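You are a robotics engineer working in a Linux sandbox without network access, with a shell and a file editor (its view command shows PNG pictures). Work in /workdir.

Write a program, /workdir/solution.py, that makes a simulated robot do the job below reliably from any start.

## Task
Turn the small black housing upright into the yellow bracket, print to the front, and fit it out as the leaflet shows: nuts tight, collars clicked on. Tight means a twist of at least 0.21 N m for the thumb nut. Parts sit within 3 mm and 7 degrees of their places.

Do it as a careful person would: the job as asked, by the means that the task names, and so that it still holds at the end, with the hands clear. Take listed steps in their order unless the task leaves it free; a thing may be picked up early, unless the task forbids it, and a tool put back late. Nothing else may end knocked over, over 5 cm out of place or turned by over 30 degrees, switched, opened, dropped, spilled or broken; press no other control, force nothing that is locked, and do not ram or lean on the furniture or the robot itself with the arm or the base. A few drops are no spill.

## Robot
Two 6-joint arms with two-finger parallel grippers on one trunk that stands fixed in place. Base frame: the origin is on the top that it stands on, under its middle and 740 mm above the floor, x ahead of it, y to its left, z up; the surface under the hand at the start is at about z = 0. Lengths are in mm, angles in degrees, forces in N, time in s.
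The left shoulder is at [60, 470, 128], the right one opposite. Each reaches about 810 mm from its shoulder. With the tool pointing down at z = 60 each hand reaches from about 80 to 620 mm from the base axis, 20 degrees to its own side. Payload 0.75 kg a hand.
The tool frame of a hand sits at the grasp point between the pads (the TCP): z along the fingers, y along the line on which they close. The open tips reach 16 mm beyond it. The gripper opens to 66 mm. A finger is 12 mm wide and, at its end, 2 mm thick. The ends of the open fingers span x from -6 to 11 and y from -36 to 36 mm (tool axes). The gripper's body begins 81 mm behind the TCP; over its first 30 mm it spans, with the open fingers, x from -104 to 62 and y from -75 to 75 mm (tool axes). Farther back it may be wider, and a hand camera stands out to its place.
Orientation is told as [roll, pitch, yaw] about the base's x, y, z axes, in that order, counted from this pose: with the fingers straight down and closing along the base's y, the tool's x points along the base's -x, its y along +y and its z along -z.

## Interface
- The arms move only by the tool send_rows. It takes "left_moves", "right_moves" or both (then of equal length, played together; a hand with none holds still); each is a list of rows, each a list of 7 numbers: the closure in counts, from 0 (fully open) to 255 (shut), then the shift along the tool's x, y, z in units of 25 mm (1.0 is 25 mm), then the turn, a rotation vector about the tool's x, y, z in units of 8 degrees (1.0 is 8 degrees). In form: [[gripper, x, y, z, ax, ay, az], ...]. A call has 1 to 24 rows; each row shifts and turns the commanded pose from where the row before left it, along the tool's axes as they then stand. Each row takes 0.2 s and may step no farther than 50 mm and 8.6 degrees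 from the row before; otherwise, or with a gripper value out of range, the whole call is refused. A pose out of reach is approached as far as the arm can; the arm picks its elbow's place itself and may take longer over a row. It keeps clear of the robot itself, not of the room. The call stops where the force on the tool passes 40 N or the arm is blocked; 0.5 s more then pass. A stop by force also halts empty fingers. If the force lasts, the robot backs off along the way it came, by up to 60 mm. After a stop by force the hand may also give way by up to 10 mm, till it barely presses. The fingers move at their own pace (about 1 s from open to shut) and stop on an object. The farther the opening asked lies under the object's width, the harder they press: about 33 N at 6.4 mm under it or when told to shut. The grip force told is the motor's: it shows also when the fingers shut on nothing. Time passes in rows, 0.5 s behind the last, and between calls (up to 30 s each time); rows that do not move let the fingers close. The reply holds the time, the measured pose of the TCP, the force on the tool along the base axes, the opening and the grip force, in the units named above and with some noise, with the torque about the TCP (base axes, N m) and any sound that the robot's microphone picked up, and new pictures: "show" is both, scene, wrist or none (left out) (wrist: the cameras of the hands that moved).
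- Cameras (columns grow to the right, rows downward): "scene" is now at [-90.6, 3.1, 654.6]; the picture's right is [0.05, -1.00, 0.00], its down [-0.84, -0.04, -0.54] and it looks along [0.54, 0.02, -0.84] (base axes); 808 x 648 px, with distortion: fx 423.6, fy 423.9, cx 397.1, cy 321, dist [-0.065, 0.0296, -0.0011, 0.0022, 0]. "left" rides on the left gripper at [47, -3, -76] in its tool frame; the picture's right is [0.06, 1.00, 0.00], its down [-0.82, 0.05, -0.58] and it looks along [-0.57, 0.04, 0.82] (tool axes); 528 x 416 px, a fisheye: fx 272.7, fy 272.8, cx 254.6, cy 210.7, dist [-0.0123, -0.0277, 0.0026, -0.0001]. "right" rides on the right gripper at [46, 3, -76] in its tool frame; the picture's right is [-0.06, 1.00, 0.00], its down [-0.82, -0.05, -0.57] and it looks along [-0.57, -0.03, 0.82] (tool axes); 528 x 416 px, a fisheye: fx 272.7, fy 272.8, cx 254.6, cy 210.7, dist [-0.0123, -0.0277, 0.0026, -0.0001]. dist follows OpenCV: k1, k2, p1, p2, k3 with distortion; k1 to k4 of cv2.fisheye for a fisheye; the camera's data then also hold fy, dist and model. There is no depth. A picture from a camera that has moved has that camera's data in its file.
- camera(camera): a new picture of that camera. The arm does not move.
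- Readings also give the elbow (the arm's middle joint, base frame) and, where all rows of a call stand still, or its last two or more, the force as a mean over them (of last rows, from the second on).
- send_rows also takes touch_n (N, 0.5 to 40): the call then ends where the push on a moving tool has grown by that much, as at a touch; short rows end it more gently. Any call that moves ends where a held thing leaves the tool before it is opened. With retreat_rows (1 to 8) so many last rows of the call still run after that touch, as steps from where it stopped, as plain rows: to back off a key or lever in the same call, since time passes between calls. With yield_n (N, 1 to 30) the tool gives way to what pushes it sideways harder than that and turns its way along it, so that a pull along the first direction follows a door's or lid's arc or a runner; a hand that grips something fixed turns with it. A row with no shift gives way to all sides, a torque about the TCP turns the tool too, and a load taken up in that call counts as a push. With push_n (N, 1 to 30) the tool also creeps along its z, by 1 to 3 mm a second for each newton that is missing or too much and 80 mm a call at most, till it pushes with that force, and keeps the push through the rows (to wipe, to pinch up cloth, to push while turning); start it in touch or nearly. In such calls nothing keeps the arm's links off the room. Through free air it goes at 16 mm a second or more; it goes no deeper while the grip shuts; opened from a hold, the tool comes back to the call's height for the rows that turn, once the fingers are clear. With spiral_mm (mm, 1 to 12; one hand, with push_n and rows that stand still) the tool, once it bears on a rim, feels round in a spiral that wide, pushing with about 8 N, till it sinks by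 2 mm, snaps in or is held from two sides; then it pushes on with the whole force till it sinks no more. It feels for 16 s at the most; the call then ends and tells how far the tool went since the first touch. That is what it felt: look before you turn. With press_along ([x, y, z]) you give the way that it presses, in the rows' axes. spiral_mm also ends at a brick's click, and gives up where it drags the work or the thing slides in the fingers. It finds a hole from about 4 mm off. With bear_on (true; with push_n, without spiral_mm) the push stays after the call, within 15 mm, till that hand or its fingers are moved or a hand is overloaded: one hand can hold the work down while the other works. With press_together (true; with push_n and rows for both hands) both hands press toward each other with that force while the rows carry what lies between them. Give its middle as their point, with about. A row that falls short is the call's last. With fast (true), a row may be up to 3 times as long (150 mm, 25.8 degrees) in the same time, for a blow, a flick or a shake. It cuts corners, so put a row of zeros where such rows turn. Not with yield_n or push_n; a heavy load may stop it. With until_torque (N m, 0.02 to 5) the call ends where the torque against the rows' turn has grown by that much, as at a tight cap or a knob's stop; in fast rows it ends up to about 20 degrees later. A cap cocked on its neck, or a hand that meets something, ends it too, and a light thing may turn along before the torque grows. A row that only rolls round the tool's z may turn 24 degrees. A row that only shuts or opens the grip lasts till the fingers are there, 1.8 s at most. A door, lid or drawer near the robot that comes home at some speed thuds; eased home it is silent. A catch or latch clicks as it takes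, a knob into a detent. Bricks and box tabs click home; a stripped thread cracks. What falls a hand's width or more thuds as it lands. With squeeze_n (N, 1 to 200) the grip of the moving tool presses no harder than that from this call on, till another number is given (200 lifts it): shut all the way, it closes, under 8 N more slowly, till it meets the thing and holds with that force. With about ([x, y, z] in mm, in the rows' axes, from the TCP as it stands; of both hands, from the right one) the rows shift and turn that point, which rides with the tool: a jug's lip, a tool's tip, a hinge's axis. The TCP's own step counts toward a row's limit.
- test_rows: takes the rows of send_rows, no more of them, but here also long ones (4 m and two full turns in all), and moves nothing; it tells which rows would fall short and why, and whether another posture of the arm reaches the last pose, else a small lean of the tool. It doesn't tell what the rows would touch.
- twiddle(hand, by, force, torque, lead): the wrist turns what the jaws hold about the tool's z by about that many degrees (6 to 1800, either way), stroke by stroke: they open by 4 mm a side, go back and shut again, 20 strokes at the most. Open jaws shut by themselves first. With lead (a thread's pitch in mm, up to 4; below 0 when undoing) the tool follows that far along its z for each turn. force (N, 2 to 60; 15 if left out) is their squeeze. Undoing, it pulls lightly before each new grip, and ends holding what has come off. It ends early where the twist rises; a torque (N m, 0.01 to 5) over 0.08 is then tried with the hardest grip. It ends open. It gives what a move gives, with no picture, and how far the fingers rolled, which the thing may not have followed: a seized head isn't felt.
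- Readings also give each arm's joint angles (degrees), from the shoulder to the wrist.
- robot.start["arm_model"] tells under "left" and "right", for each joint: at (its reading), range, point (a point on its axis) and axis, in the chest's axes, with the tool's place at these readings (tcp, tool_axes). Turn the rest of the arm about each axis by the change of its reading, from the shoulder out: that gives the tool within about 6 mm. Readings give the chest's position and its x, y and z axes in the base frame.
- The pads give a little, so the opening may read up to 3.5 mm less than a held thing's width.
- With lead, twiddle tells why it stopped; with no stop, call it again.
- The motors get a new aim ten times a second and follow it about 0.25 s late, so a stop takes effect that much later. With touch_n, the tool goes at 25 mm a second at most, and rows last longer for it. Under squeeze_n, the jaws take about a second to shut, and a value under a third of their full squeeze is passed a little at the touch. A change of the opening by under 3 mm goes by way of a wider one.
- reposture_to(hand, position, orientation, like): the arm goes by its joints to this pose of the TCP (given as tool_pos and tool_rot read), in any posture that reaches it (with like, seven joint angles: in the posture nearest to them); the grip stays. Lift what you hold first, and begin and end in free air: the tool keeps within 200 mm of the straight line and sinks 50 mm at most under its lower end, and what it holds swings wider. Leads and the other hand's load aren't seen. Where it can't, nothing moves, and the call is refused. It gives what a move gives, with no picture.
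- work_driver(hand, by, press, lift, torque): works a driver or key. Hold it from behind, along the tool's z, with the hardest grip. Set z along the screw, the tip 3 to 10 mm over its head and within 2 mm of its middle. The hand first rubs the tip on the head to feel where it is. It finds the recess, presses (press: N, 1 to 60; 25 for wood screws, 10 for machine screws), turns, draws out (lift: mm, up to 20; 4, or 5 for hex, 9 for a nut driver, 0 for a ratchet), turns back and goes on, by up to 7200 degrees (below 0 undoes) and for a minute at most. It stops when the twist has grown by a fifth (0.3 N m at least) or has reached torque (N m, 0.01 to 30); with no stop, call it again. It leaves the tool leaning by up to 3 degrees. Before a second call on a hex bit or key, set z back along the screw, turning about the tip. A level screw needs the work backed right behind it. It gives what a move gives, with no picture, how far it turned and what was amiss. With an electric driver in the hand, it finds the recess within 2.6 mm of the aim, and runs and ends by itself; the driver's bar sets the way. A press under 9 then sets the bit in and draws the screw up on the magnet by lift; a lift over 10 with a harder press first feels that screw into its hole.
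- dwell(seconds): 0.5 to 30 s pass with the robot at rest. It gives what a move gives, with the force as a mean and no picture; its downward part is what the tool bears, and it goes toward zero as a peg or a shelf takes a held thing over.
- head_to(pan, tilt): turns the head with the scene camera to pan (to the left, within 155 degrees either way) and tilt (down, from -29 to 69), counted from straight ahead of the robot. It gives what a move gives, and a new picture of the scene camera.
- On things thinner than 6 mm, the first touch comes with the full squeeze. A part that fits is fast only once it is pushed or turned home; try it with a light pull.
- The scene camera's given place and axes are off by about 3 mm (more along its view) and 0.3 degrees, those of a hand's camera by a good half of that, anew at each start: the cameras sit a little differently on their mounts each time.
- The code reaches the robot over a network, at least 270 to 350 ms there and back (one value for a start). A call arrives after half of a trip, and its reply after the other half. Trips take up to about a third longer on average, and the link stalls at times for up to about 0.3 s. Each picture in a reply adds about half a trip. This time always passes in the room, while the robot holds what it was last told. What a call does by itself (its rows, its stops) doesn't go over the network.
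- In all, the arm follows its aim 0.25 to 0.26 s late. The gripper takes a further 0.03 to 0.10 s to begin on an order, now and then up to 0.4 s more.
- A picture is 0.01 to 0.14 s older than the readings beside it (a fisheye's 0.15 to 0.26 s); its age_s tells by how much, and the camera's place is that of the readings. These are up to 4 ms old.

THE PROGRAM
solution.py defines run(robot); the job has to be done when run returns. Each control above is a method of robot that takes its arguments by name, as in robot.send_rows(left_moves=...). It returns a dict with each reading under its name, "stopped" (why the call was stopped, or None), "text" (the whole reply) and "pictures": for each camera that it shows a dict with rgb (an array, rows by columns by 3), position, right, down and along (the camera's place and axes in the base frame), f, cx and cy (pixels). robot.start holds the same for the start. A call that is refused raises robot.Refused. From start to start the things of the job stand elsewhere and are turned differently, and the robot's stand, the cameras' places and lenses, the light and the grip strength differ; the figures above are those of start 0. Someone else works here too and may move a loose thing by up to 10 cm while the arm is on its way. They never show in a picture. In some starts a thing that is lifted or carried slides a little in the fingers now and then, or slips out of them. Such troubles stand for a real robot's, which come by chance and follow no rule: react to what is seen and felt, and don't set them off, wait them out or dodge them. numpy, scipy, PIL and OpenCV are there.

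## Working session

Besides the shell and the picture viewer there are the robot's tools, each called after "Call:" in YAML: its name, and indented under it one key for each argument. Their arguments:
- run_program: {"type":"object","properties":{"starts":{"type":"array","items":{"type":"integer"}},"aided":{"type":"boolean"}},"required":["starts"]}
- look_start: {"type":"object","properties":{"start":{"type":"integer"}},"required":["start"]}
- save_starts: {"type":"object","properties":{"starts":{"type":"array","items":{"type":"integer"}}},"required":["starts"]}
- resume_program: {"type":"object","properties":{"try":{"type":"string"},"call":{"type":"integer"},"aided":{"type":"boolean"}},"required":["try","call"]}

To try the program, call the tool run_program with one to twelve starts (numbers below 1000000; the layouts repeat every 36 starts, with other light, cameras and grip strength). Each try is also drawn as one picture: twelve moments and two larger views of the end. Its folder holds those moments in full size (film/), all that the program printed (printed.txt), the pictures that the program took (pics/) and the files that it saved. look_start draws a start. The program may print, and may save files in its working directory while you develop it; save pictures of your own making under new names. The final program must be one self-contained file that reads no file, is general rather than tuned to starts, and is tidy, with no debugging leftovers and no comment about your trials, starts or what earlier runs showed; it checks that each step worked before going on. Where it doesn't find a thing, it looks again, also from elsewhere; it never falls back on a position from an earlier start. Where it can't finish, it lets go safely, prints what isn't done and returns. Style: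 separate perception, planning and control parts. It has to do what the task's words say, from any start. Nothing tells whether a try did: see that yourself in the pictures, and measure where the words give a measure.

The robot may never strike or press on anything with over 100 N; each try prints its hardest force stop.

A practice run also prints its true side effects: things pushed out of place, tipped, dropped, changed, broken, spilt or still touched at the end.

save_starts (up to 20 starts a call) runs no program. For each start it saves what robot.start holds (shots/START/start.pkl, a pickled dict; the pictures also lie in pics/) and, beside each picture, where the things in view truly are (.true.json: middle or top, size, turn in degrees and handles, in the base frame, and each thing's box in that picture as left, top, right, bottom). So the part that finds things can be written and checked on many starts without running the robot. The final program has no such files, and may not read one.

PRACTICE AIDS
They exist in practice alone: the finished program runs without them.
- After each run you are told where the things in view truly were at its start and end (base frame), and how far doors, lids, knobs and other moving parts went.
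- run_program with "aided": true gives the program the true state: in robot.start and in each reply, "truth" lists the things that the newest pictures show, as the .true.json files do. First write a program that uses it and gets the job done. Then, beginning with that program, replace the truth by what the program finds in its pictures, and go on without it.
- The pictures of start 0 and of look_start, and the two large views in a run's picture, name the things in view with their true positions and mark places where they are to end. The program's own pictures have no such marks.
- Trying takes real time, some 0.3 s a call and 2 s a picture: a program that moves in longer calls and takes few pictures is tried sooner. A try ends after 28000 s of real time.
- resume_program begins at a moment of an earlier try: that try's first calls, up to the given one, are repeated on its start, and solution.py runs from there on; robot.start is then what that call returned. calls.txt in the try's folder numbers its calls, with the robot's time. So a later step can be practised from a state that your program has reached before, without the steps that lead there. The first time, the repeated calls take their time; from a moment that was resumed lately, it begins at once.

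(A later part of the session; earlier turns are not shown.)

```bash
cd /workdir/dev; cat src/40_plan.py src/45_choose.py src/47_bench.py
```

```text
# ======================================================================================
# Planning: reach, clearance and routes
# ======================================================================================

DOWN = np.diag([-1.0, 1.0, -1.0])


def tool_rotation(yaw, pitch=0.0, roll=0.0):
    """A negative pitch leans the wrist toward the camera's side."""
    return Rotation.from_euler('xyz', [roll, pitch, yaw], degrees=True).as_matrix() @ DOWN


def tool_angles(tool):
    """Yaw, pitch and roll of a tool pose."""
    return Rotation.from_matrix(tool[:3, :3] @ DOWN).as_euler('xyz', degrees=True)[::-1]


@dataclass
class Posture:
    joints: np.ndarray
    points: np.ndarray  # a point on each joint's axis
    axes: np.ndarray
    slack: float        # distance from the nearest limit of reach, in mm or degrees
    tool: np.ndarray

    def bent(self, angles):
        """The tool's pose after each joint has turned on by its angle."""
        tool = self.tool
        for point, axis, angle in zip(self.points[::-1], self.axes[::-1], angles[::-1]):
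            tool = nudge(np.r_[0, 0, 0, angle * axis], point) @ tool
        return tool


class Linkage:
    """Kinematics of one arm: a turntable, a shoulder, an elbow and a three-axis wrist."""

    def __init__(self, model, chest):
        points = np.array(model['point']) + chest
        self.shoulder = points[1]
        self.upper = np.linalg.norm(points[3] - points[1])
        self.fore = np.linalg.norm(points[5] - points[3])
        self.hand = np.linalg.norm(np.array(model['tcp']) + chest - points[5])
        self.crank = angle_between(points[3] - points[1], UP) - model['at'][1]
        self.limits = np.array(model['range'], float)[[0, 1, 3, 4, 5, 6]]
        self.limits[4, 0] = 8.0

    def posture(self, tool):
        wrist = tool[:3, 3] - self.hand * tool[:3, 2]
        span = wrist - self.shoulder
        length = np.linalg.norm(span)
        spare = self.upper + self.fore - 4 - length
        length = np.clip(length, 50, self.upper + self.fore - 0.1)
        at_shoulder = np.degrees(np.arccos((self.upper ** 2 + length ** 2 - self.fore ** 2) / (2 * self.upper * length)))
        at_elbow = np.degrees(np.arccos((self.upper ** 2 + self.fore ** 2 - length ** 2) / (2 * self.upper * self.fore)))
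        lean = angle_between(span, UP) - at_shoulder
        table = turn([0, 0, heading(span)])
        elbow = self.shoulder + table @ turn([0, lean, 0]) @ UP * self.upper
        forearm = table @ turn([0, lean + 90 - at_elbow, 0])
        z, y = forearm.T @ tool[:3, 2], forearm.T @ tool[:3, 1]
        roll, bend = np.degrees(np.arctan2(z[1], -z[2])), np.degrees(np.arccos(np.clip(z[0], -1, 1)))
        y = turn([0, -bend, 0]) @ turn([-roll, 0, 0]) @ y
        joints = np.array([heading(span), lean - self.crank, 180 - at_elbow + self.crank, roll, bend, heading(y[1:])])
        slack = min(spare, np.hypot(*span[:2]) / 2 - 45, *(joints - self.limits[:, 0]), *(self.limits[:, 1] - joints))
        axes = [UP, table[:, 1], table[:, 1], forearm[:, 0], forearm @ turn([roll, 0, 0])[:, 1], tool[:3, 2]]
        return Posture(joints, np.array([self.shoulder, self.shoulder, elbow, wrist, wrist, wrist]), np.array(axes), slack, tool)


def gripper_spheres(opening):
    """Rows of x, y, z and radius in the tool frame that cover the gripper."""
    spheres = [(47, 0, -76, 14), (0, 0, -135, 38), (0, 0, -168, 38), (0, 0, -200, 38)]
    spheres += [(x, y, z, 12) for x in (-92, -66) for y in (-11, 11) for z in (-93, -115)]
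    spheres += [(x * (1 - abs(y) / 150), y, -93, 12) for x in (-22, 22) for y in (-63, -42, -21, 0, 21, 42, 63)]
    for z, x0, x1, y0, y1 in ((15, -2, 8, 1, 2), (0, -8, 11, 2, 9), (-15, -14, 14, 3, 16), (-30, -19, 17, 4, 23),
                              (-45, -25, 20, 6, 30), (-65, -25, 25, 7, 36)):
        spheres += [(x, s * (opening / 2 + y), z, 0) for s in (-1, 1) for x in (x0, (x0 + x1) / 2, x1) for y in (y0, y1)]
    spheres = np.array(spheres, float)
    spheres[:, 3] += np.clip((FINGER_TIP - spheres[:, 2]) / 25, 0.1, 4)  # the farther from the tips, the less is known
    return spheres


class Surroundings:
    """What one arm has to keep clear of, with the gripper as it is and with what it holds."""

    def __init__(self, linkage, bodies, opening, load=None):
        self.linkage = linkage
        self.solids = [(solid, inverse(frame), carry(frame, solid.centre)) for shape, frame in bodies for solid in shape.solids
                       if np.ptp(solid.corners, axis=0).min() > 1]
        self.spheres = gripper_spheres(opening)
        if load is not None:
            shape, frame = load
            points = carry(frame, shape.points[::max(1, len(shape.points) // 120)])
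            self.spheres = np.vstack([self.spheres, np.c_[points, np.zeros(len(points))]])

    def clearance(self, tool, posture=None, enough=40.0, table=True):
        """Distance of the arm from everything, up to `enough`."""
        _, shoulder, elbow, wrist = (posture or self.linkage.posture(tool)).points[:4]
        share = np.linspace(0, 1, 9)[:, None]
        points = np.vstack([carry(tool, self.spheres[:, :3]), wrist + share * (elbow - wrist), elbow + share[:6] * (shoulder - elbow)])
        radii = np.r_[self.spheres[:, 3], np.full(15, 36.0)]
        heights = points[:, 2] - radii
        least = min(enough, heights.min() if table else heights[radii > 2].min())
        for solid, frame, centre in self.solids:
            near = np.linalg.norm(points - centre, axis=1) - radii < solid.radius + least
            if near.any():
                least = min(least, (solid.distance(carry(frame, points[near])) - radii[near]).min())
        return least

    def passable(self, path, margins):
        """Whether the arm can follow the poses, and keep the margin that goes with each."""
        postures = []
        for tool in path:
            postures.append(self.linkage.posture(tool))
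            if postures[-1].slack < -1 or len(postures) > 1 and np.abs(postures[-1].joints - postures[-2].joints).max() > 45:
                return False
        order = np.argsort(np.abs(np.arange(len(path)) - len(path) / 2))
        return all(self.clearance(path[i], postures[i], margins[i] + 1) >= margins[i] for i in order)


def leg(start, goal, way=0, step=35.0):
    """Poses along a straight line, without the first; `way` adds a full turn of yaw."""
    begin = tool_angles(start)
    change = wrapped(tool_angles(goal) - begin) + [360 * way, 0, 0]
    shift = goal[:3, 3] - start[:3, 3]
    count = int(max(1, np.ceil(np.linalg.norm(shift) / step), np.ceil(np.linalg.norm(change) / 7)))
    return [pose(start[:3, 3] + t * shift, tool_rotation(*(begin + t * change))) for t in np.arange(1, count + 1) / count]


def plan_route(surroundings, start, goal):
    """The shortest clear route that rises, crosses (by way of a third point if need be) and sinks."""
    ends = [surroundings.clearance(start), surroundings.clearance(goal)]
    here, there = start[:3, 3], goal[:3, 3]
    inward = unit(surroundings.linkage.shoulder * [1, 1, 0] - (here + there) / 2 * [1, 1, 0])
    aside = np.cross(UP, unit((there - here) * [1, 1, 0]))
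    long_way = -int(np.sign(wrapped(tool_angles(goal)[0] - tool_angles(start)[0])))
    options = [(rise + sink + 1.5 * np.linalg.norm(bow) + 200 * abs(way) + 0.2 * abs(here[2] + rise - there[2] - sink), rise, sink, bow, way)
               for rise in (0, 20, 45, 80, 120, 170, 230) for sink in (0, 20, 45, 80, 120, 170, 230)
               for bow in (np.zeros(3), 80 * inward, 90 * aside, -90 * aside, 180 * aside, -180 * aside)
               for way in (0, long_way)]
    options.sort(key=lambda option: option[0])
    for margin in (20.0, 8.0):
        for _, rise, sink, bow, way in options:
            top, over = shifted(start, rise * UP), shifted(goal, sink * UP)
            if min(surroundings.linkage.posture(top).slack, surroundings.linkage.posture(over).slack) < -1:
                continue
            across = leg(top, over, way, 35.0 if not bow.any() else 20.0)
            share = np.arange(1, len(across) + 1) / len(across)
            across = [shifted(tool, bow * np.sin(np.pi * t)) for tool, t in zip(across, share)]
            up, down = leg(start, top) if rise else [], leg(over, goal, step=25.0) if sink else []
            margins = [min(margin, ends[0] - 1)] * len(up)
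            margins += [min(margin, *(clear - 1 + 0.25 * np.linalg.norm(tool[:3, 3] - end) for clear, end in zip(ends, (here, there))))
                        for tool in across]
            margins += [min(margin, ends[1] - 1)] * len(down)
            if surroundings.passable([start] + up + across + down, [-np.inf] + margins):
                return up + across + down
    return None


def pointing(target, yaw, pitch, point=TIP):
    """The tool pose that brings a point of the tool frame to a target."""
    rotation = tool_rotation(yaw, pitch)
    return pose(np.asarray(target) - rotation @ point, rotation)


def leaning(tool, pivot, toward, angle):
    return nudge(np.r_[0, 0, 0, angle * np.cross(UP, toward)], pivot) @ tool


# Pitches of a grasp, each with the effort that it costs.
ANY_PITCH = {0: 0, -12: 0.5, 12: 1, -22: 2.5, 22: 3, -32: 5, 32: 6, -42: 10}
FITTING_PITCH = {0: 0, 12: 0.5, -12: 1.5, 22: 3, 32: 6, -22: 9, -32: 24}  # the flatter the camera looks, the worse it aims
TURNING_PITCH = {-48: 0, 48: 2, -40: 2, 40: 4, -55: 4, 55: 4}


@dataclass
class Transfer:
    side: str
    grasp: np.ndarray  # the tool's pose in the thing's frame
    goal: np.ndarray   # the thing's pose at the end
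    effort: float


class Chooser:
    """Picks the arm and the grasp that take a thing from one pose to another."""

    def __init__(self, linkages, bodies, kind):
        self.kind = kind
        self.around = {(side, extra): Surroundings(linkage, bodies, min(FULL_OPENING, kind.width + extra))
                       for side, linkage in linkages.items() for extra in (8, 18)}
        self.known = {}

    def effort(self, side, tool, extra, lift):
        """How awkward it is to come down to a tool pose; infinite where it cannot be done."""
        key = (side, extra, lift, *np.round(tool[:3].ravel(), 1))
            self.known[key] = self._effort(self.around[side, extra], tool, lift)

    @staticmethod
    def _effort(around, tool, lift):
        tools = [tool, shifted(tool, lift * UP)]
        postures = [around.linkage.posture(each) for each in tools]
        slack = min(posture.slack for posture in postures)
        if slack < 4 or tool[2, 2] > -0.55:
            return np.inf
        clear = min(around.clearance(each, posture, 14, table=False) for each, posture in zip(tools, postures))
        if clear < 0:
            return np.inf
        *_, roll, bend, twist = np.abs(postures[0].joints)
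        return 30 / (clear + 1) + 0.4 * max(0, 25 - slack) + 0.03 * roll + 0.02 * twist + 0.4 * max(0, 35 - bend)

    def best(self, start, goal, pitches, lift):
        """The easiest transfer; `pitches` gives each allowed pitch of the grasp its own effort."""
        upright = start[2, 2] > 0.9
        yaws = range(0, 360, 15) if self.kind.round and upright else (0, 180)
        spins = range(0, 360, 15) if self.kind.round else (0,)
        best = None
        for side, (pitch, base), yaw in itertools.product(('left', 'right'), pitches.items(), yaws):
            if best and base >= best.effort:
                continue
            grasp = pointing(self.kind.grip, yaw, pitch)
            effort = base + self.effort(side, start @ grasp, 18, 45)
            if effort < (best.effort if best else np.inf):
                for end in (goal @ pose(rotation=turn(spin * UP)) for spin in spins):
                    total = effort + self.effort(side, end @ grasp, 8, lift)
                    if total < (best.effort if best else np.inf):
                        best = Transfer(side, grasp, end, total)
        return best

    def spots(self, start, goal, sides):
        """Free places on the table, the handiest first."""
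        grid = np.array([(x, y, 12.0) for x in range(30, 500, 20) for y in range(-400, 401, 20)])
        around = self.around[sides[0], 8]
        room = np.min([solid.distance(carry(frame, grid)) for solid, frame, _ in around.solids], 0) - self.kind.radius
        headroom = np.min([solid.distance(carry(frame, grid + 108 * UP)) for solid, frame, _ in around.solids], 0)
        cost = 0.3 * np.maximum(0, 50 - room) + 0.15 * np.maximum(0, 120 - headroom)
        cost += 0.01 * sum(np.linalg.norm(grid - end[:3, 3], axis=1) for end in (start, goal))
        for side, easy in zip(sides, (540, 480)):
            reach = np.linalg.norm(grid[:, :2] - self.around[side, 8].linkage.shoulder[:2], axis=1)
            cost += 0.1 * np.maximum(0, reach - easy) + 0.1 * np.maximum(0, 270 - reach)
        cost[room < 18] = np.inf
        while np.isfinite(cost.min()):
            best = grid[np.argmin(cost)]
            cost[np.linalg.norm(grid - best, axis=1) < 45] = np.inf
            yield pose(best * [1, 1, 0])

    def easiest_side(self, frame, pitches, lift):
        """The arm that best gets at a thing in this pose, or None."""
        yaws = range(0, 360, 15) if self.kind.round and frame[2, 2] > 0.9 else (0, 180)
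        effort, side = min((base + self.effort(side, frame @ pointing(self.kind.grip, yaw, pitch), 18 if lift == 45 else 8, lift), side)
                           for side in ('left', 'right') for pitch, base in pitches.items() for yaw in yaws)
        return side if np.isfinite(effort) else None

    def plan(self, start, goal, pitches, lift):
        """The transfers that lead to the goal: one, or two with a stop on the table. Empty if there are none."""
        upright = start[2, 2] > 0.9
        direct = self.best(start, goal, pitches, lift) if upright else None
        if direct and direct.effort < 28:
            return [direct]
        plans = [[direct]] if direct else []
        first_pitches = ANY_PITCH if upright else TURNING_PITCH
        sides = self.easiest_side(start, first_pitches, 45), self.easiest_side(goal, pitches, lift)
        for spot in itertools.islice(self.spots(start, goal, sides), 12) if all(sides) else ():
            for stop in [spot @ pose(rotation=turn(yaw * UP)) for yaw in ((0,) if self.kind.round else range(0, 360, 30))]:
                second = self.best(stop, goal, pitches, lift)
                first = second and self.best(start, stop, first_pitches, 30)
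                if first:
                    plans.append([first, second])
            if len(plans) > 2:
                break
        return min(plans, key=lambda plan: sum(transfer.effort + 8 for transfer in plan), default=[])


def plan_strokes(surroundings, grip, outward):
    """The tool pose from which the last joint can turn a nut farthest, and by how much.

    The hand leans `outward` where the housing leaves too little room.
    """
    options = []
    for lean in (0, 3, 5, 7):
        tools = [leaning(pointing(grip, yaw, 0, FINGER_TIP * UP), grip, outward, lean) for yaw in range(360, 0, -6)]
        postures = [surroundings.linkage.posture(tool) for tool in tools]
        free = [posture.slack > 3 and surroundings.clearance(tool, posture, 5) > 2 for tool, posture in zip(tools, postures)]
        for first in np.flatnonzero(free):
            count = 0
            while count < 28 and free[(first + count + 1) % 60]:
                count += 1
            middle = postures[first].joints[5] + 3 * count
            options.append((6 * count - 5 * lean - 0.01 * abs(middle), first, tools[first], 6.0 * count))
    return max(options, key=lambda option: option[:2])[2:] if options else (None, 0.0)


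@dataclass(eq=False)
class Step:
    """One part to be fitted."""
    name: str
    kind: Kind
    place: np.ndarray     # the pose in which the hand leaves it, in the frame of the bracket or the housing
    entry: float          # how far above that it first meets what it goes into or onto
    within: float         # how near it has to get before the hand may let go
    on_housing: bool = False
    snug: bool = False    # whether it has so little play that it has to be tipped in
    point: tuple = (0, 0, 0)  # the point of the part that has to be lined up best
    pitches: dict = field(default_factory=lambda: FITTING_PITCH)
    aside: tuple = (0, 0, 0)  # how far the part keeps to the side, in its own frame, until it is nearly down


def assembly_steps():
    """The leaflet's steps in their order."""
    sides = (('right', -1), ('left', 1))
    towers = (('short', SHORT_MOUTH), ('tall', TALL_MOUTH))
    steps = [Step('housing', HOUSING, pose(POCKET_FLOOR * UP), WALL_TOP - POCKET_FLOOR, 4, pitches={-10: 0, 0: 1, -20: 2, 10: 3, -30: 5})]
    steps += [Step(f'{name} toe clamp', CLAMP, pose([0, s * (STUD_Y - CLAMP_HOLE + 0.5), PEDESTAL_TOP], turn(90 * s * UP)),
                   STUD_TOP - PEDESTAL_TOP, 2, point=(CLAMP_HOLE, 0, 0), aside=(6, 0, 0)) for name, s in sides]
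    steps += [Step(f'{name} thumb nut', NUT, pose([0, s * STUD_Y, STUD_TOP - 9.5]), 9.5, 3) for name, s in sides]
    steps += [Step('spring', SPRING, pose(TALL_MOUTH - 32 * UP), 32, 12, on_housing=True),
              Step('slider', SLIDER, pose(TALL_MOUTH - 7.5 * UP), 7.5, 2, on_housing=True, snug=True)]
    steps += [Step(f'{name} spout', SPOUT, pose(mouth - 14 * UP), 14, 2, on_housing=True, snug=True) for name, mouth in towers]
    steps += [Step(f'{name} collar', COLLAR, pose(mouth - 12 * UP), 48, 8, on_housing=True) for name, mouth in towers]
    return steps


class Bench:
    """What is known of the things on the table."""

    def __init__(self, robot):
        self.robot = robot
        self.bracket = None
        self.leaflet = None
        self.loose = []
        self.fitted = {}

    @property
    def housing(self):
        return self.fitted.get('housing')

    def landmarks(self):
        return [(BRACKET, self.bracket)]

    def clutter(self, *without):
        return [thing.body for thing in [*self.loose, *self.fitted.values()] if thing not in without]

    def bodies(self, *without):
        fixtures = [(self.robot, pose()), (BRACKET, self.bracket), (LEAFLET, self.leaflet)]
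        return [body for body in fixtures if body[1] is not None] + self.clutter(*without)

    def goal(self, step):
        return (self.housing.pose if step.on_housing else self.bracket) @ step.place

    def plan(self, step, linkages):
        """The loose part that is easiest to bring to a step's place, and the transfers for it."""
        options = [(thing, Chooser(linkages, self.bodies(thing), thing.kind).plan(thing.pose, self.goal(step), step.pitches, step.entry + 20))
                   for thing in self.loose if thing.kind is step.kind]
        return min((option for option in options if option[1]), default=(None, []),
                   key=lambda option: sum(transfer.effort + 8 for transfer in option[1]))


def parking_pose(linkage):
    """Out of the scene camera's and the other arm's way."""
    return pose(linkage.shoulder + [240, 0, 130], DOWN)


def calibration_views(surroundings, bracket):
    """Tool poses from which the hand's camera sees the bracket in different ways."""
    shoulder = surroundings.linkage.shoulder
    side, ahead = np.sign(shoulder[1]), heading(bracket[:3, 3] - shoulder)
    for yaw, pitch, back, along in ((0, -20, 170, 30), (55, -15, 120, 60), (-40, -35, 110, 0), (0, 0, 100, 80),
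                                    (-60, 0, 110, 90), (30, -30, 150, 30), (-20, -25, 130, 70), (20, -10, 140, 90)):
        view = pointing(carry(bracket, [0, along * side, 50]), ahead + yaw * side, pitch, TIP + [0, 0, back])
        if surroundings.linkage.posture(view).slack > 5 and surroundings.clearance(view) > 30:
            yield view
```

```bash
cd /workdir/dev; cat src/50_arm.py src/60_job.py
```

```text
# ======================================================================================
# Control: one arm
# ======================================================================================

def joint_play(posture):
    """How far friction holds each joint back from its aim; the shoulder's grows with the reach."""
    return np.array([0.13, 0.3 + 0.0017 * np.hypot(*(posture.points[3] - posture.points[0])[:2]), 0.38, 0.18, 0.2, 0.18])


def closure_for(opening):
    return 255 * (1 - np.clip(opening / FULL_OPENING, 0, 1))


class Trouble(Exception):
    """A step did not go as planned."""


class Link:
    """The robot's controls and its newest readings."""

    def __init__(self, robot):
        self.robot = robot
        self.readings = robot.start

    def call(self, control, **arguments):
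        reply = getattr(self.robot, control)(**arguments)
        if 'left_tool_pos' in reply:
            self.readings = reply
        return reply

    def picture(self, camera):
        return Picture(self.call('camera', camera=camera)['pictures'][camera])


class Arm:
    """Moves one hand. `aim` is what the motors are told, `reading` what they tell, `tool` where the hand truly is."""

    def __init__(self, link, side):
        start = link.readings
        self.link, self.side = link, side
        self.linkage = Linkage(start['arm_model'][side], np.array(start['chest position']))
        self.error = PoseError(self.linkage)
        self.aim = self.reading
        self.told_mount = inverse(self.reading) @ Picture(start['pictures'][side]).pose
        self.mount = self.told_mount
        self.mount_doubt = np.diag([2.5, 2.5, 2.5, 0.1, 0.1, 0.1]) ** 2
        self.closure = 0.0
        self.held = None
        self.in_hand = self.as_gripped = None
        self.parked = False

    def read(self, name):
        return self.link.readings[f'{self.side}_{name}']

    @property
    def reading(self):
        return pose(self.read('tool_pos'), tool_rotation(*self.read('tool_rot')[::-1]))

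    @property
    def tool(self):
        return self.error.true(self.reading)

    @property
    def opening(self):
        return self.read('width')

    @property
    def twist(self):
        """The torque with which the hand turns what it holds."""
        return float(-np.dot(self.read('torque'), self.reading[:3, 2]))

    def send(self, rows, **options):
        moves = [[float(value) for value in (self.closure, *row)] for row in rows]
        reply = self.link.call('send_rows', **{f'{self.side}_moves': moves}, **options)
        short = bool(reply['stopped']) or 'out of reach' in reply['text']
        if short:
            self.aim = self.reading
        return dict(reply, short=short)

    def play(self, aims, rest=0, **options):
        """Sends aims as rows. The reply's 'short' tells whether they ended early."""
        rows = []
        for aim in aims:
            step = difference(aim, self.aim)
            count = int(np.ceil(max(np.linalg.norm(step[:3]) / 48, np.linalg.norm(step[3:]) / 8.4, 0.1)))
            for _ in range(count):
                local = step.reshape(2, 3) @ self.aim[:3, :3] / count
                rows.append([*local[0] / 25, *local[1] / 8])
                self.aim = displaced(self.aim, step / count)
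        rows += [np.zeros(6)] * rest
        for first in range(0, len(rows), 24):
            reply = self.send(rows[first:first + 24], **options)
            if reply['short']:
                break
        return reply

    def lead(self, posture):
        """By how much each joint's aim is ahead of it."""
        play = joint_play(posture)
        return np.clip(wrapped(self.linkage.posture(self.aim).joints - posture.joints), -play, play)

    def follow(self, path, touching=False):
        """Moves along true poses, leading each joint by as much as its friction holds it back."""
        posture = self.linkage.posture(self.reading)
        lead, run, aims = self.lead(posture), np.zeros(6), []
        for tool in path:
            before, posture = posture, self.linkage.posture(self.error.reading(tool))
            play, step = joint_play(posture), posture.joints - before.joints
            lead, run = np.clip(lead + play * step / 0.06, -play, play), np.clip(run + step, -1.5, 1.5)
            aims.append(posture.bent(lead))
        reply = self.play(aims, rest=1)
        if not (touching or reply['short']):
            # In free air a joint trails by its play at most; the rest is gravity's, and is left out of the aim.
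            posture = self.linkage.posture(self.reading)
            self.aim = posture.bent(np.where(np.abs(run) == 1.5, lead, self.lead(posture)))
        return reply

    def relax(self):
        """Aims at where the hand is, so that it neither creeps nor presses."""
        return self.play([self.reading])

    def sparing_shoulder(self, goal, point):
        """The goal, leaned a little about a point where that saves the shoulder from turning back through its play."""
        now = self.linkage.posture(self.reading)
        way = np.sign(np.round(self.lead(now)[1]))
        for angle in sorted(np.arange(-3, 3.1, 0.25), key=abs):
            leaned = nudge(np.r_[0, 0, 0, angle * now.axes[1]], carry(goal, point)) @ goal
            if way * (self.linkage.posture(self.error.reading(leaned)).joints[1] - now.joints[1]) >= 0:
                return leaned
        return goal

    def lower(self, goal, heights, point=TIP, touching=False):
        """Comes down toward a goal in stages; each stage makes up for the miss of the one before."""
        for height in heights:
            self.follow(leg(self.tool, self.sparing_shoulder(shifted(goal, height * UP), point), step=16), touching)
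            log('   lower', height, -self.miss(shifted(goal, height * UP), point), turn_vector(goal[:3, :3].T @ self.tool[:3, :3]))

    def rise(self, height):
        return self.follow(leg(self.tool, shifted(self.tool, height * UP), step=12))

    def check_load(self):
        if self.held and self.opening < self.held.kind.width - 6:
            name, self.held = self.held.kind.name, None
            raise Trouble(f'the {name} has slipped out')

    def miss(self, goal, point):
        """What a point of the tool frame still has to go to its place at the goal."""
        return carry(goal, point) - carry(self.tool, point)

    def bear(self, aims=(), rest=0, force=2.5):
        """Follows aims, or rests, while it sinks slowly until it bears on something. Returns how far it sank."""
        before = self.reading[2, 3]
        reply = self.play(aims, rest, push_n=force, press_along=[float(value) for value in -self.tool[2, :3]])
        sunk = before - self.reading[2, 3]
        if not reply['short']:
            self.aim = shifted(self.aim, -sunk * UP)
        self.check_load()
        return sunk

    def sink(self, depth):
        """Sinks by a depth, or as far as it can."""
        while depth > 0:
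            rows = int(np.clip(1.6 * depth, 6, 24))
            sunk = self.bear(rest=rows)
            if sunk < 0.25 * rows:
                return
            depth -= sunk

    def feel_in(self, goal, point, within, twist=0.0):
        """Lowers a part to a goal step by step; where it is held up, it hops and tries a little aside.

        The arm is soft, so a step that is held up presses only lightly. Tells whether the part has got there.
        """
        aim = goal
        for hop in range(14):
            height, drop = -self.miss(goal, point)[2], 4.0
            while True:
                wanted = max(height - drop, -2.0)
                self.lower(aim, [wanted], point, touching=True)
                self.check_load()
                before, height = height, -self.miss(goal, point)[2]
                log('feel', hop, -self.miss(goal, point), 'F', self.read('force'))
                if height < 0.5 or before - height < 0.35 * (before - wanted):
                    break
                drop = min(drop + 1.5, 8.0)
            if height <= within:
                break
            angle = 2.4 * hop
            aside = 0.6 * np.sqrt(hop) * np.array([np.cos(angle), np.sin(angle), 0])
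            aim = nudge(np.r_[aside, 0, 0, twist * np.sin(1.7 * hop)], carry(goal, point)) @ goal
            self.follow(leg(self.tool, shifted(aim, (height + 4) * UP)))
        self.relax()
        return height <= within

    def tip_in(self, mouth, point, lean=8.0):
        """Gets a close-fitting part into a bore: tipped, its low edge dips in and leads it as it slides across.

        `mouth` is the tool pose at which the part's end, `point`, stands upright in the mouth of the bore.
        """
        pivot, ahead = carry(mouth, point), unit(mouth[:3, 0] * [1, 1, 0])
        ahead = max((ahead, -ahead), key=lambda way: min(15, self.linkage.posture(leaning(mouth, pivot, way, lean)).slack))
        aside = np.cross(UP, ahead)
        for offset in (0.0, 1.8, -1.8):
            self.lower(shifted(leaning(mouth, pivot, ahead, lean), offset * aside - 3 * ahead), (10, 4), point)
            self.sink(6)
            for _ in range(3):
                log('tip', offset, -self.miss(mouth, point) @ np.c_[ahead, aside, UP], 'F', self.read('force'))
                if self.miss(mouth, point)[2] > 5.5:
                    break
                self.bear([shifted(self.aim, 0.55 * k * ahead + 1.8 * np.sin(k * np.pi / 2) * aside) for k in range(1, 9)])
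            log('tipped', offset, -self.miss(mouth, point) @ np.c_[ahead, aside, UP], 'F', self.read('force'))
            self.relax()
            if self.miss(mouth, point)[2] > 3:
                self.bear([leaning(self.aim, carry(self.aim, point), ahead, -lean * share) for share in np.linspace(0.2, 1, 5)])
                self.relax()
                return True
            self.rise(12)
        return False

    def roll(self, opening, angle, **options):
        """Sets the fingers, then turns the last joint alone."""
        self.closure = closure_for(opening)
        count = int(np.ceil(abs(angle) / 24))
        self.aim = self.aim @ pose(rotation=turn(angle * UP))
        return self.send([np.zeros(6)] + [np.r_[0, 0, 0, 0, 0, angle / count / 8]] * count, **options)

    def set_fingers(self, opening, **options):
        self.closure = closure_for(opening)
        return self.play([], rest=1, **options)

    def look(self):
        """A picture of the hand's camera, placed where the camera is believed to be."""
        picture = self.link.picture(self.side)
        picture.reading = picture.pose @ inverse(self.told_mount)
        self.place_camera(picture)
        return picture

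    def place_camera(self, picture):
        picture.tool = self.error.true(picture.reading)
        picture.pose = picture.tool @ self.mount

    def own_bodies(self, picture):
        """The fingers and what they hold."""
        bodies = [(finger_shape(self.opening), picture.tool)]
        return bodies + ([(self.held.kind.shape, picture.tool @ self.in_hand)] if self.held else [])

    def calibrate_mount(self, picture):
        """Finds the camera's place on the gripper from where it sees the open fingers."""
        picture.pose = self.mount
        fit = fit_fingers(picture, self.opening, self.mount_doubt)
        if fit.score > 0.6:
            self.mount = inverse(fit.motion) @ self.mount
            self.mount_doubt = np.linalg.inv(np.linalg.inv(self.mount_doubt) + fit.information)
        self.place_camera(picture)
        return fit

    def localise(self, picture, fixed, others):
        """Learns where the hand is from the fixed bodies in its picture."""
        doubt = self.error.doubt(picture.reading)
        blur = np.sqrt(np.trace(doubt[:3, :3])) * 1.5 + np.sqrt(np.trace(doubt[3:, 3:])) * 5
        fit = fit_edges(picture, fixed, others + self.own_bodies(picture), picture.tool[:3, 3], 4 * doubt + np.diag([1, 1, 1, 0.1, 0.1, 0.1]),
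                        search=int(np.clip(2 * blur, 8, 44)), reaches=(10, 6, 4, 2.5) if blur > 8 else (5, 3, 2))
        if fit.score > 0.5 and fit.count > 40:
            self.error.learn(picture.reading, fit.information, -fit.evidence, [0.15, 0.15, 0.15, 0.05, 0.05, 0.05])
            self.place_camera(picture)
        return fit


# ======================================================================================
# Control: the job
# ======================================================================================

class Job:
    def __init__(self, robot):
        self.link = Link(robot)
        self.arms = {side: Arm(self.link, side) for side in ('left', 'right')}
        self.bench = Bench(robot_shape([arm.linkage.shoulder for arm in self.arms.values()]))

    # ---- moving about

    def go(self, arm, goal):
        """Takes a clear route to a tool pose."""
        load = (arm.held.kind.shape, arm.in_hand) if arm.held else None
        opening = max(arm.opening, FULL_OPENING * (1 - arm.closure / 255))
        path = plan_route(Surroundings(arm.linkage, self.bench.bodies(arm.held), opening, load), arm.tool, goal)
        if path is None:
            raise Trouble('there is no clear route')
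        arm.parked = False
        reply = arm.follow(path)
        arm.check_load()
        if reply['short']:
            raise Trouble('the arm was stopped on its way')

    def park(self, *arms):
        for arm in arms or self.arms.values():
            if not arm.parked:
                self.go(arm, parking_pose(arm.linkage))
                arm.parked = True

    def observe(self, arm):
        """A picture from a hand at rest, whose pose is corrected by the bracket in it."""
        arm.relax()
        picture = arm.look()
        fit = arm.localise(picture, self.bench.landmarks(), self.bench.clutter(arm.held))
        log('localise', round(fit.score, 2), fit.count, fit.step)
        return picture

    def calibrate(self, arm):
        """Learns the arm's errors from a few views of the bracket."""
        self.park(*(other for other in self.arms.values() if other is not arm))
        good = 0
        for goal in calibration_views(Surroundings(arm.linkage, self.bench.bodies(), FULL_OPENING), self.bench.bracket):
            self.go(arm, goal)
            arm.relax()
            picture = arm.look()
            arm.calibrate_mount(picture)
            fit = arm.localise(picture, self.bench.landmarks(), self.bench.clutter())
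            log('calibrate', arm.side, arm.mount[:3, 3], round(fit.score, 2), fit.count, fit.step)
            keep(picture, 'cal', B=self.bench.bracket)
            good += fit.score > 0.7
            if good == 4:
                return
        if good < 2:
            raise Trouble(f'the {arm.side} hand does not find the bracket')

    # ---- picking up and putting down

    def measure(self, arm, thing):
        """Where the hand sees a thing on the table."""
        picture = self.observe(arm)
        fit = fit_resting(picture, thing, self.bench.bodies(thing) + arm.own_bodies(picture))
        log('measure', thing.kind.name, round(fit.score, 2), fit.count, fit.step)
        keep(picture, 'measure', B=self.bench.bracket, thing=fit.motion @ thing.pose, kind=thing.kind.name, w=arm.opening)
        if fit.score < 0.35:
            raise Trouble(f'the {thing.kind.name} is not where it was')
        return fit.motion @ thing.pose

    def measure_load(self, arm, picture):
        """Corrects the pose of the held thing in the hand."""
        in_hand, score = fit_held(picture, arm.held.kind, arm.as_gripped, [(finger_shape(arm.opening), picture.tool)] + self.bench.bodies(arm.held))
        log('load', round(score, 2), carry(in_hand, arm.held.kind.grip) - carry(arm.as_gripped, arm.held.kind.grip), turn_vector(in_hand[:3, :3] @ arm.as_gripped[:3, :3].T))
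        if score > 0.35:
            arm.in_hand = in_hand
        keep(picture, 'load', B=self.bench.bracket, thing=picture.tool @ arm.in_hand, kind=arm.held.kind.name, w=arm.opening, H=self.bench.housing and self.bench.housing.pose)

    def hold_at(self, arm, frame):
        """Brings the held thing to a pose, also if it has slid in the fingers on the way. Returns a picture from there."""
        for _ in range(3):
            self.go(arm, frame @ inverse(arm.in_hand))
            picture, before = self.observe(arm), arm.in_hand
            self.measure_load(arm, picture)
            if np.linalg.norm(difference(arm.in_hand, before) * [1, 1, 1, 2, 2, 2]) < 8:
                return picture
            arm.as_gripped = arm.in_hand
        raise Trouble(f'the {arm.held.kind.name} does not stay put in the fingers')

    def pick(self, arm, thing, grasp):
        kind = thing.kind
        arm.closure = closure_for(kind.width + 20)
        self.go(arm, shifted(thing.pose @ grasp, 42 * UP))
        seen = self.measure(arm, thing)
        goal = seen @ grasp
        arm.lower(goal, (12, 4, 0))
        miss = arm.miss(goal, TIP)
        log('at grasp', miss)
        if np.linalg.norm(miss) > 4:
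            raise Trouble(f'the fingers did not get round the {kind.name}')
        arm.relax()
        arm.set_fingers(0)
        log('closed', arm.opening, difference(goal, arm.tool))
        if abs(arm.opening - kind.width) > 5:
            raise Trouble(f'the fingers missed the {kind.name}')
        arm.held, arm.in_hand = thing, inverse(arm.tool) @ seen
        arm.in_hand[1, 3] -= carry(arm.in_hand, kind.grip)[1]
        arm.as_gripped = arm.in_hand
        arm.rise(30)
        arm.check_load()

    def let_go(self, arm, rise):
        """Opens a little and draws the fingers off the held thing."""
        thing, arm.held = arm.held, None
        arm.relax()
        arm.set_fingers(thing.kind.width + 10)
        arm.rise(rise)

    def set_down(self, arm, goal):
        """Stands the held thing on the table."""
        thing = arm.held
        self.hold_at(arm, shifted(goal, 26 * UP))
        tool = goal @ inverse(arm.in_hand)
        arm.lower(tool, (14, 6), arm.in_hand[:3, 3])
        arm.sink(20)
        log('down', difference(arm.tool @ arm.in_hand, goal), arm.read('force'))
        thing.pose = shifted(goal, difference(arm.tool @ arm.in_hand, goal)[:3] * [1, 1, 0])
        self.let_go(arm, thing.kind.height - thing.kind.grip[2] + 18)

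    def bring(self, step):
        """Gets a part for a step into a hand, by way of a stop on the table if need be. Returns the arm and the goal."""
        for _ in range(4):
            thing, plan = self.bench.plan(step, {side: arm.linkage for side, arm in self.arms.items()})
            if not plan:
                raise Trouble(f'no {step.kind.name} can be reached')
            log('PLAN', step.name, thing.pose[:3, 3], [(t.side, tool_angles(t.grasp), t.goal[:3, 3], round(t.effort)) for t in plan])
            arm = self.arms[plan[0].side]
            self.park(*(other for other in self.arms.values() if other is not arm))
            self.pick(arm, thing, plan[0].grasp)
            if len(plan) == 1:
                return arm, plan[0].goal
            self.set_down(arm, plan[0].goal)
        raise Trouble(f'the {step.kind.name} does not get to its place')

    # ---- fitting

    def align(self, arm, step, goal):
        """Holds the part just over its place, lined up by the camera. Returns the pose for the part."""
        picture = self.hold_at(arm, goal @ pose(step.aside + (step.entry + 24) * UP))
        for heights in ((step.entry + 18, step.entry + 12), ()):
            if not heights:
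                picture = self.observe(arm)
                self.measure_load(arm, picture)
            seen = goal
            if step.on_housing:
                fit = fit_tower(picture, self.bench.housing, step.place[1, 3], arm.own_bodies(picture) + self.bench.bodies(self.bench.housing, arm.held))
                log('tower', round(fit.score, 2), fit.count, fit.step)
                seen = fit.motion @ goal if fit.score > 0.4 else goal
            arm.lower(seen @ pose(np.multiply(step.aside, 0.5)) @ inverse(arm.in_hand), heights, carry(arm.in_hand, step.point))
        return seen

    def insert(self, arm, step, goal):
        """Feels the held part into its place."""
        tool, point = goal @ inverse(arm.in_hand), carry(arm.in_hand, step.point)
        if not step.snug:
            arm.lower(tool, (step.entry + 7, step.entry + 3), point)
        elif arm.tip_in(shifted(tool, step.entry * UP), point):
            tool = shifted(tool, -arm.miss(tool, point) * [1, 1, 0])
        else:
            return False
        return arm.feel_in(tool, point, step.within, twist=1.2 * (not step.kind.round))

    def screw_down(self, arm, nut):
        """Runs a nut down its stud in strokes of the last joint, and tightens it."""
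        grip = nut.pose[:3, 3] * [1, 1, 0] + (PEDESTAL_TOP + CLAMP.height + 8) * UP
        outward = unit((grip - self.bench.bracket[:3, 3]) * [1, 1, 0])
        start, stroke = plan_strokes(Surroundings(arm.linkage, self.bench.bodies(nut), NUT.width + 10), grip, outward)
        log('strokes', stroke, start is not None and tool_angles(start))
        if stroke < 20:
            raise Trouble('there is no room to turn the nut')
        arm.closure = closure_for(NUT.width + 12)
        middle = start @ pose(rotation=turn(stroke / 2 * UP))
        self.go(arm, shifted(middle, 30 * UP))
        arm.lower(middle, (12, 5, 0))
        arm.relax()
        log('round the nut', -arm.miss(middle, FINGER_TIP * UP))
        rolled = lambda: turn_vector(start[:3, :3].T @ arm.tool[:3, :3])[2]
        total = 0.0
        while total < 4000:
            arm.roll(NUT.width + 10, -rolled(), squeeze_n=12)
            reply = arm.roll(0, stroke, until_torque=0.15)
            total += rolled()
            log('stroke', round(total), round(rolled()), -arm.miss(middle, FINGER_TIP * UP), arm.opening, round(arm.twist, 2), arm.read('force'), reply['t'])
            if reply['short']:
                break
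        arm.roll(NUT.width + 10, -rolled())
        arm.set_fingers(0, squeeze_n=200)
        for k in range(40):
            arm.play([arm.aim @ pose(rotation=turn(3 * UP))], rest=2)
            log('tighten', round(rolled(), 1), round(arm.twist, 3), arm.read('grip_force'))
            if arm.twist > 0.9:
                break
        arm.relax()
        arm.set_fingers(NUT.width + 10)
        arm.roll(NUT.width + 10, stroke / 2 - rolled())
        arm.rise(35)
```

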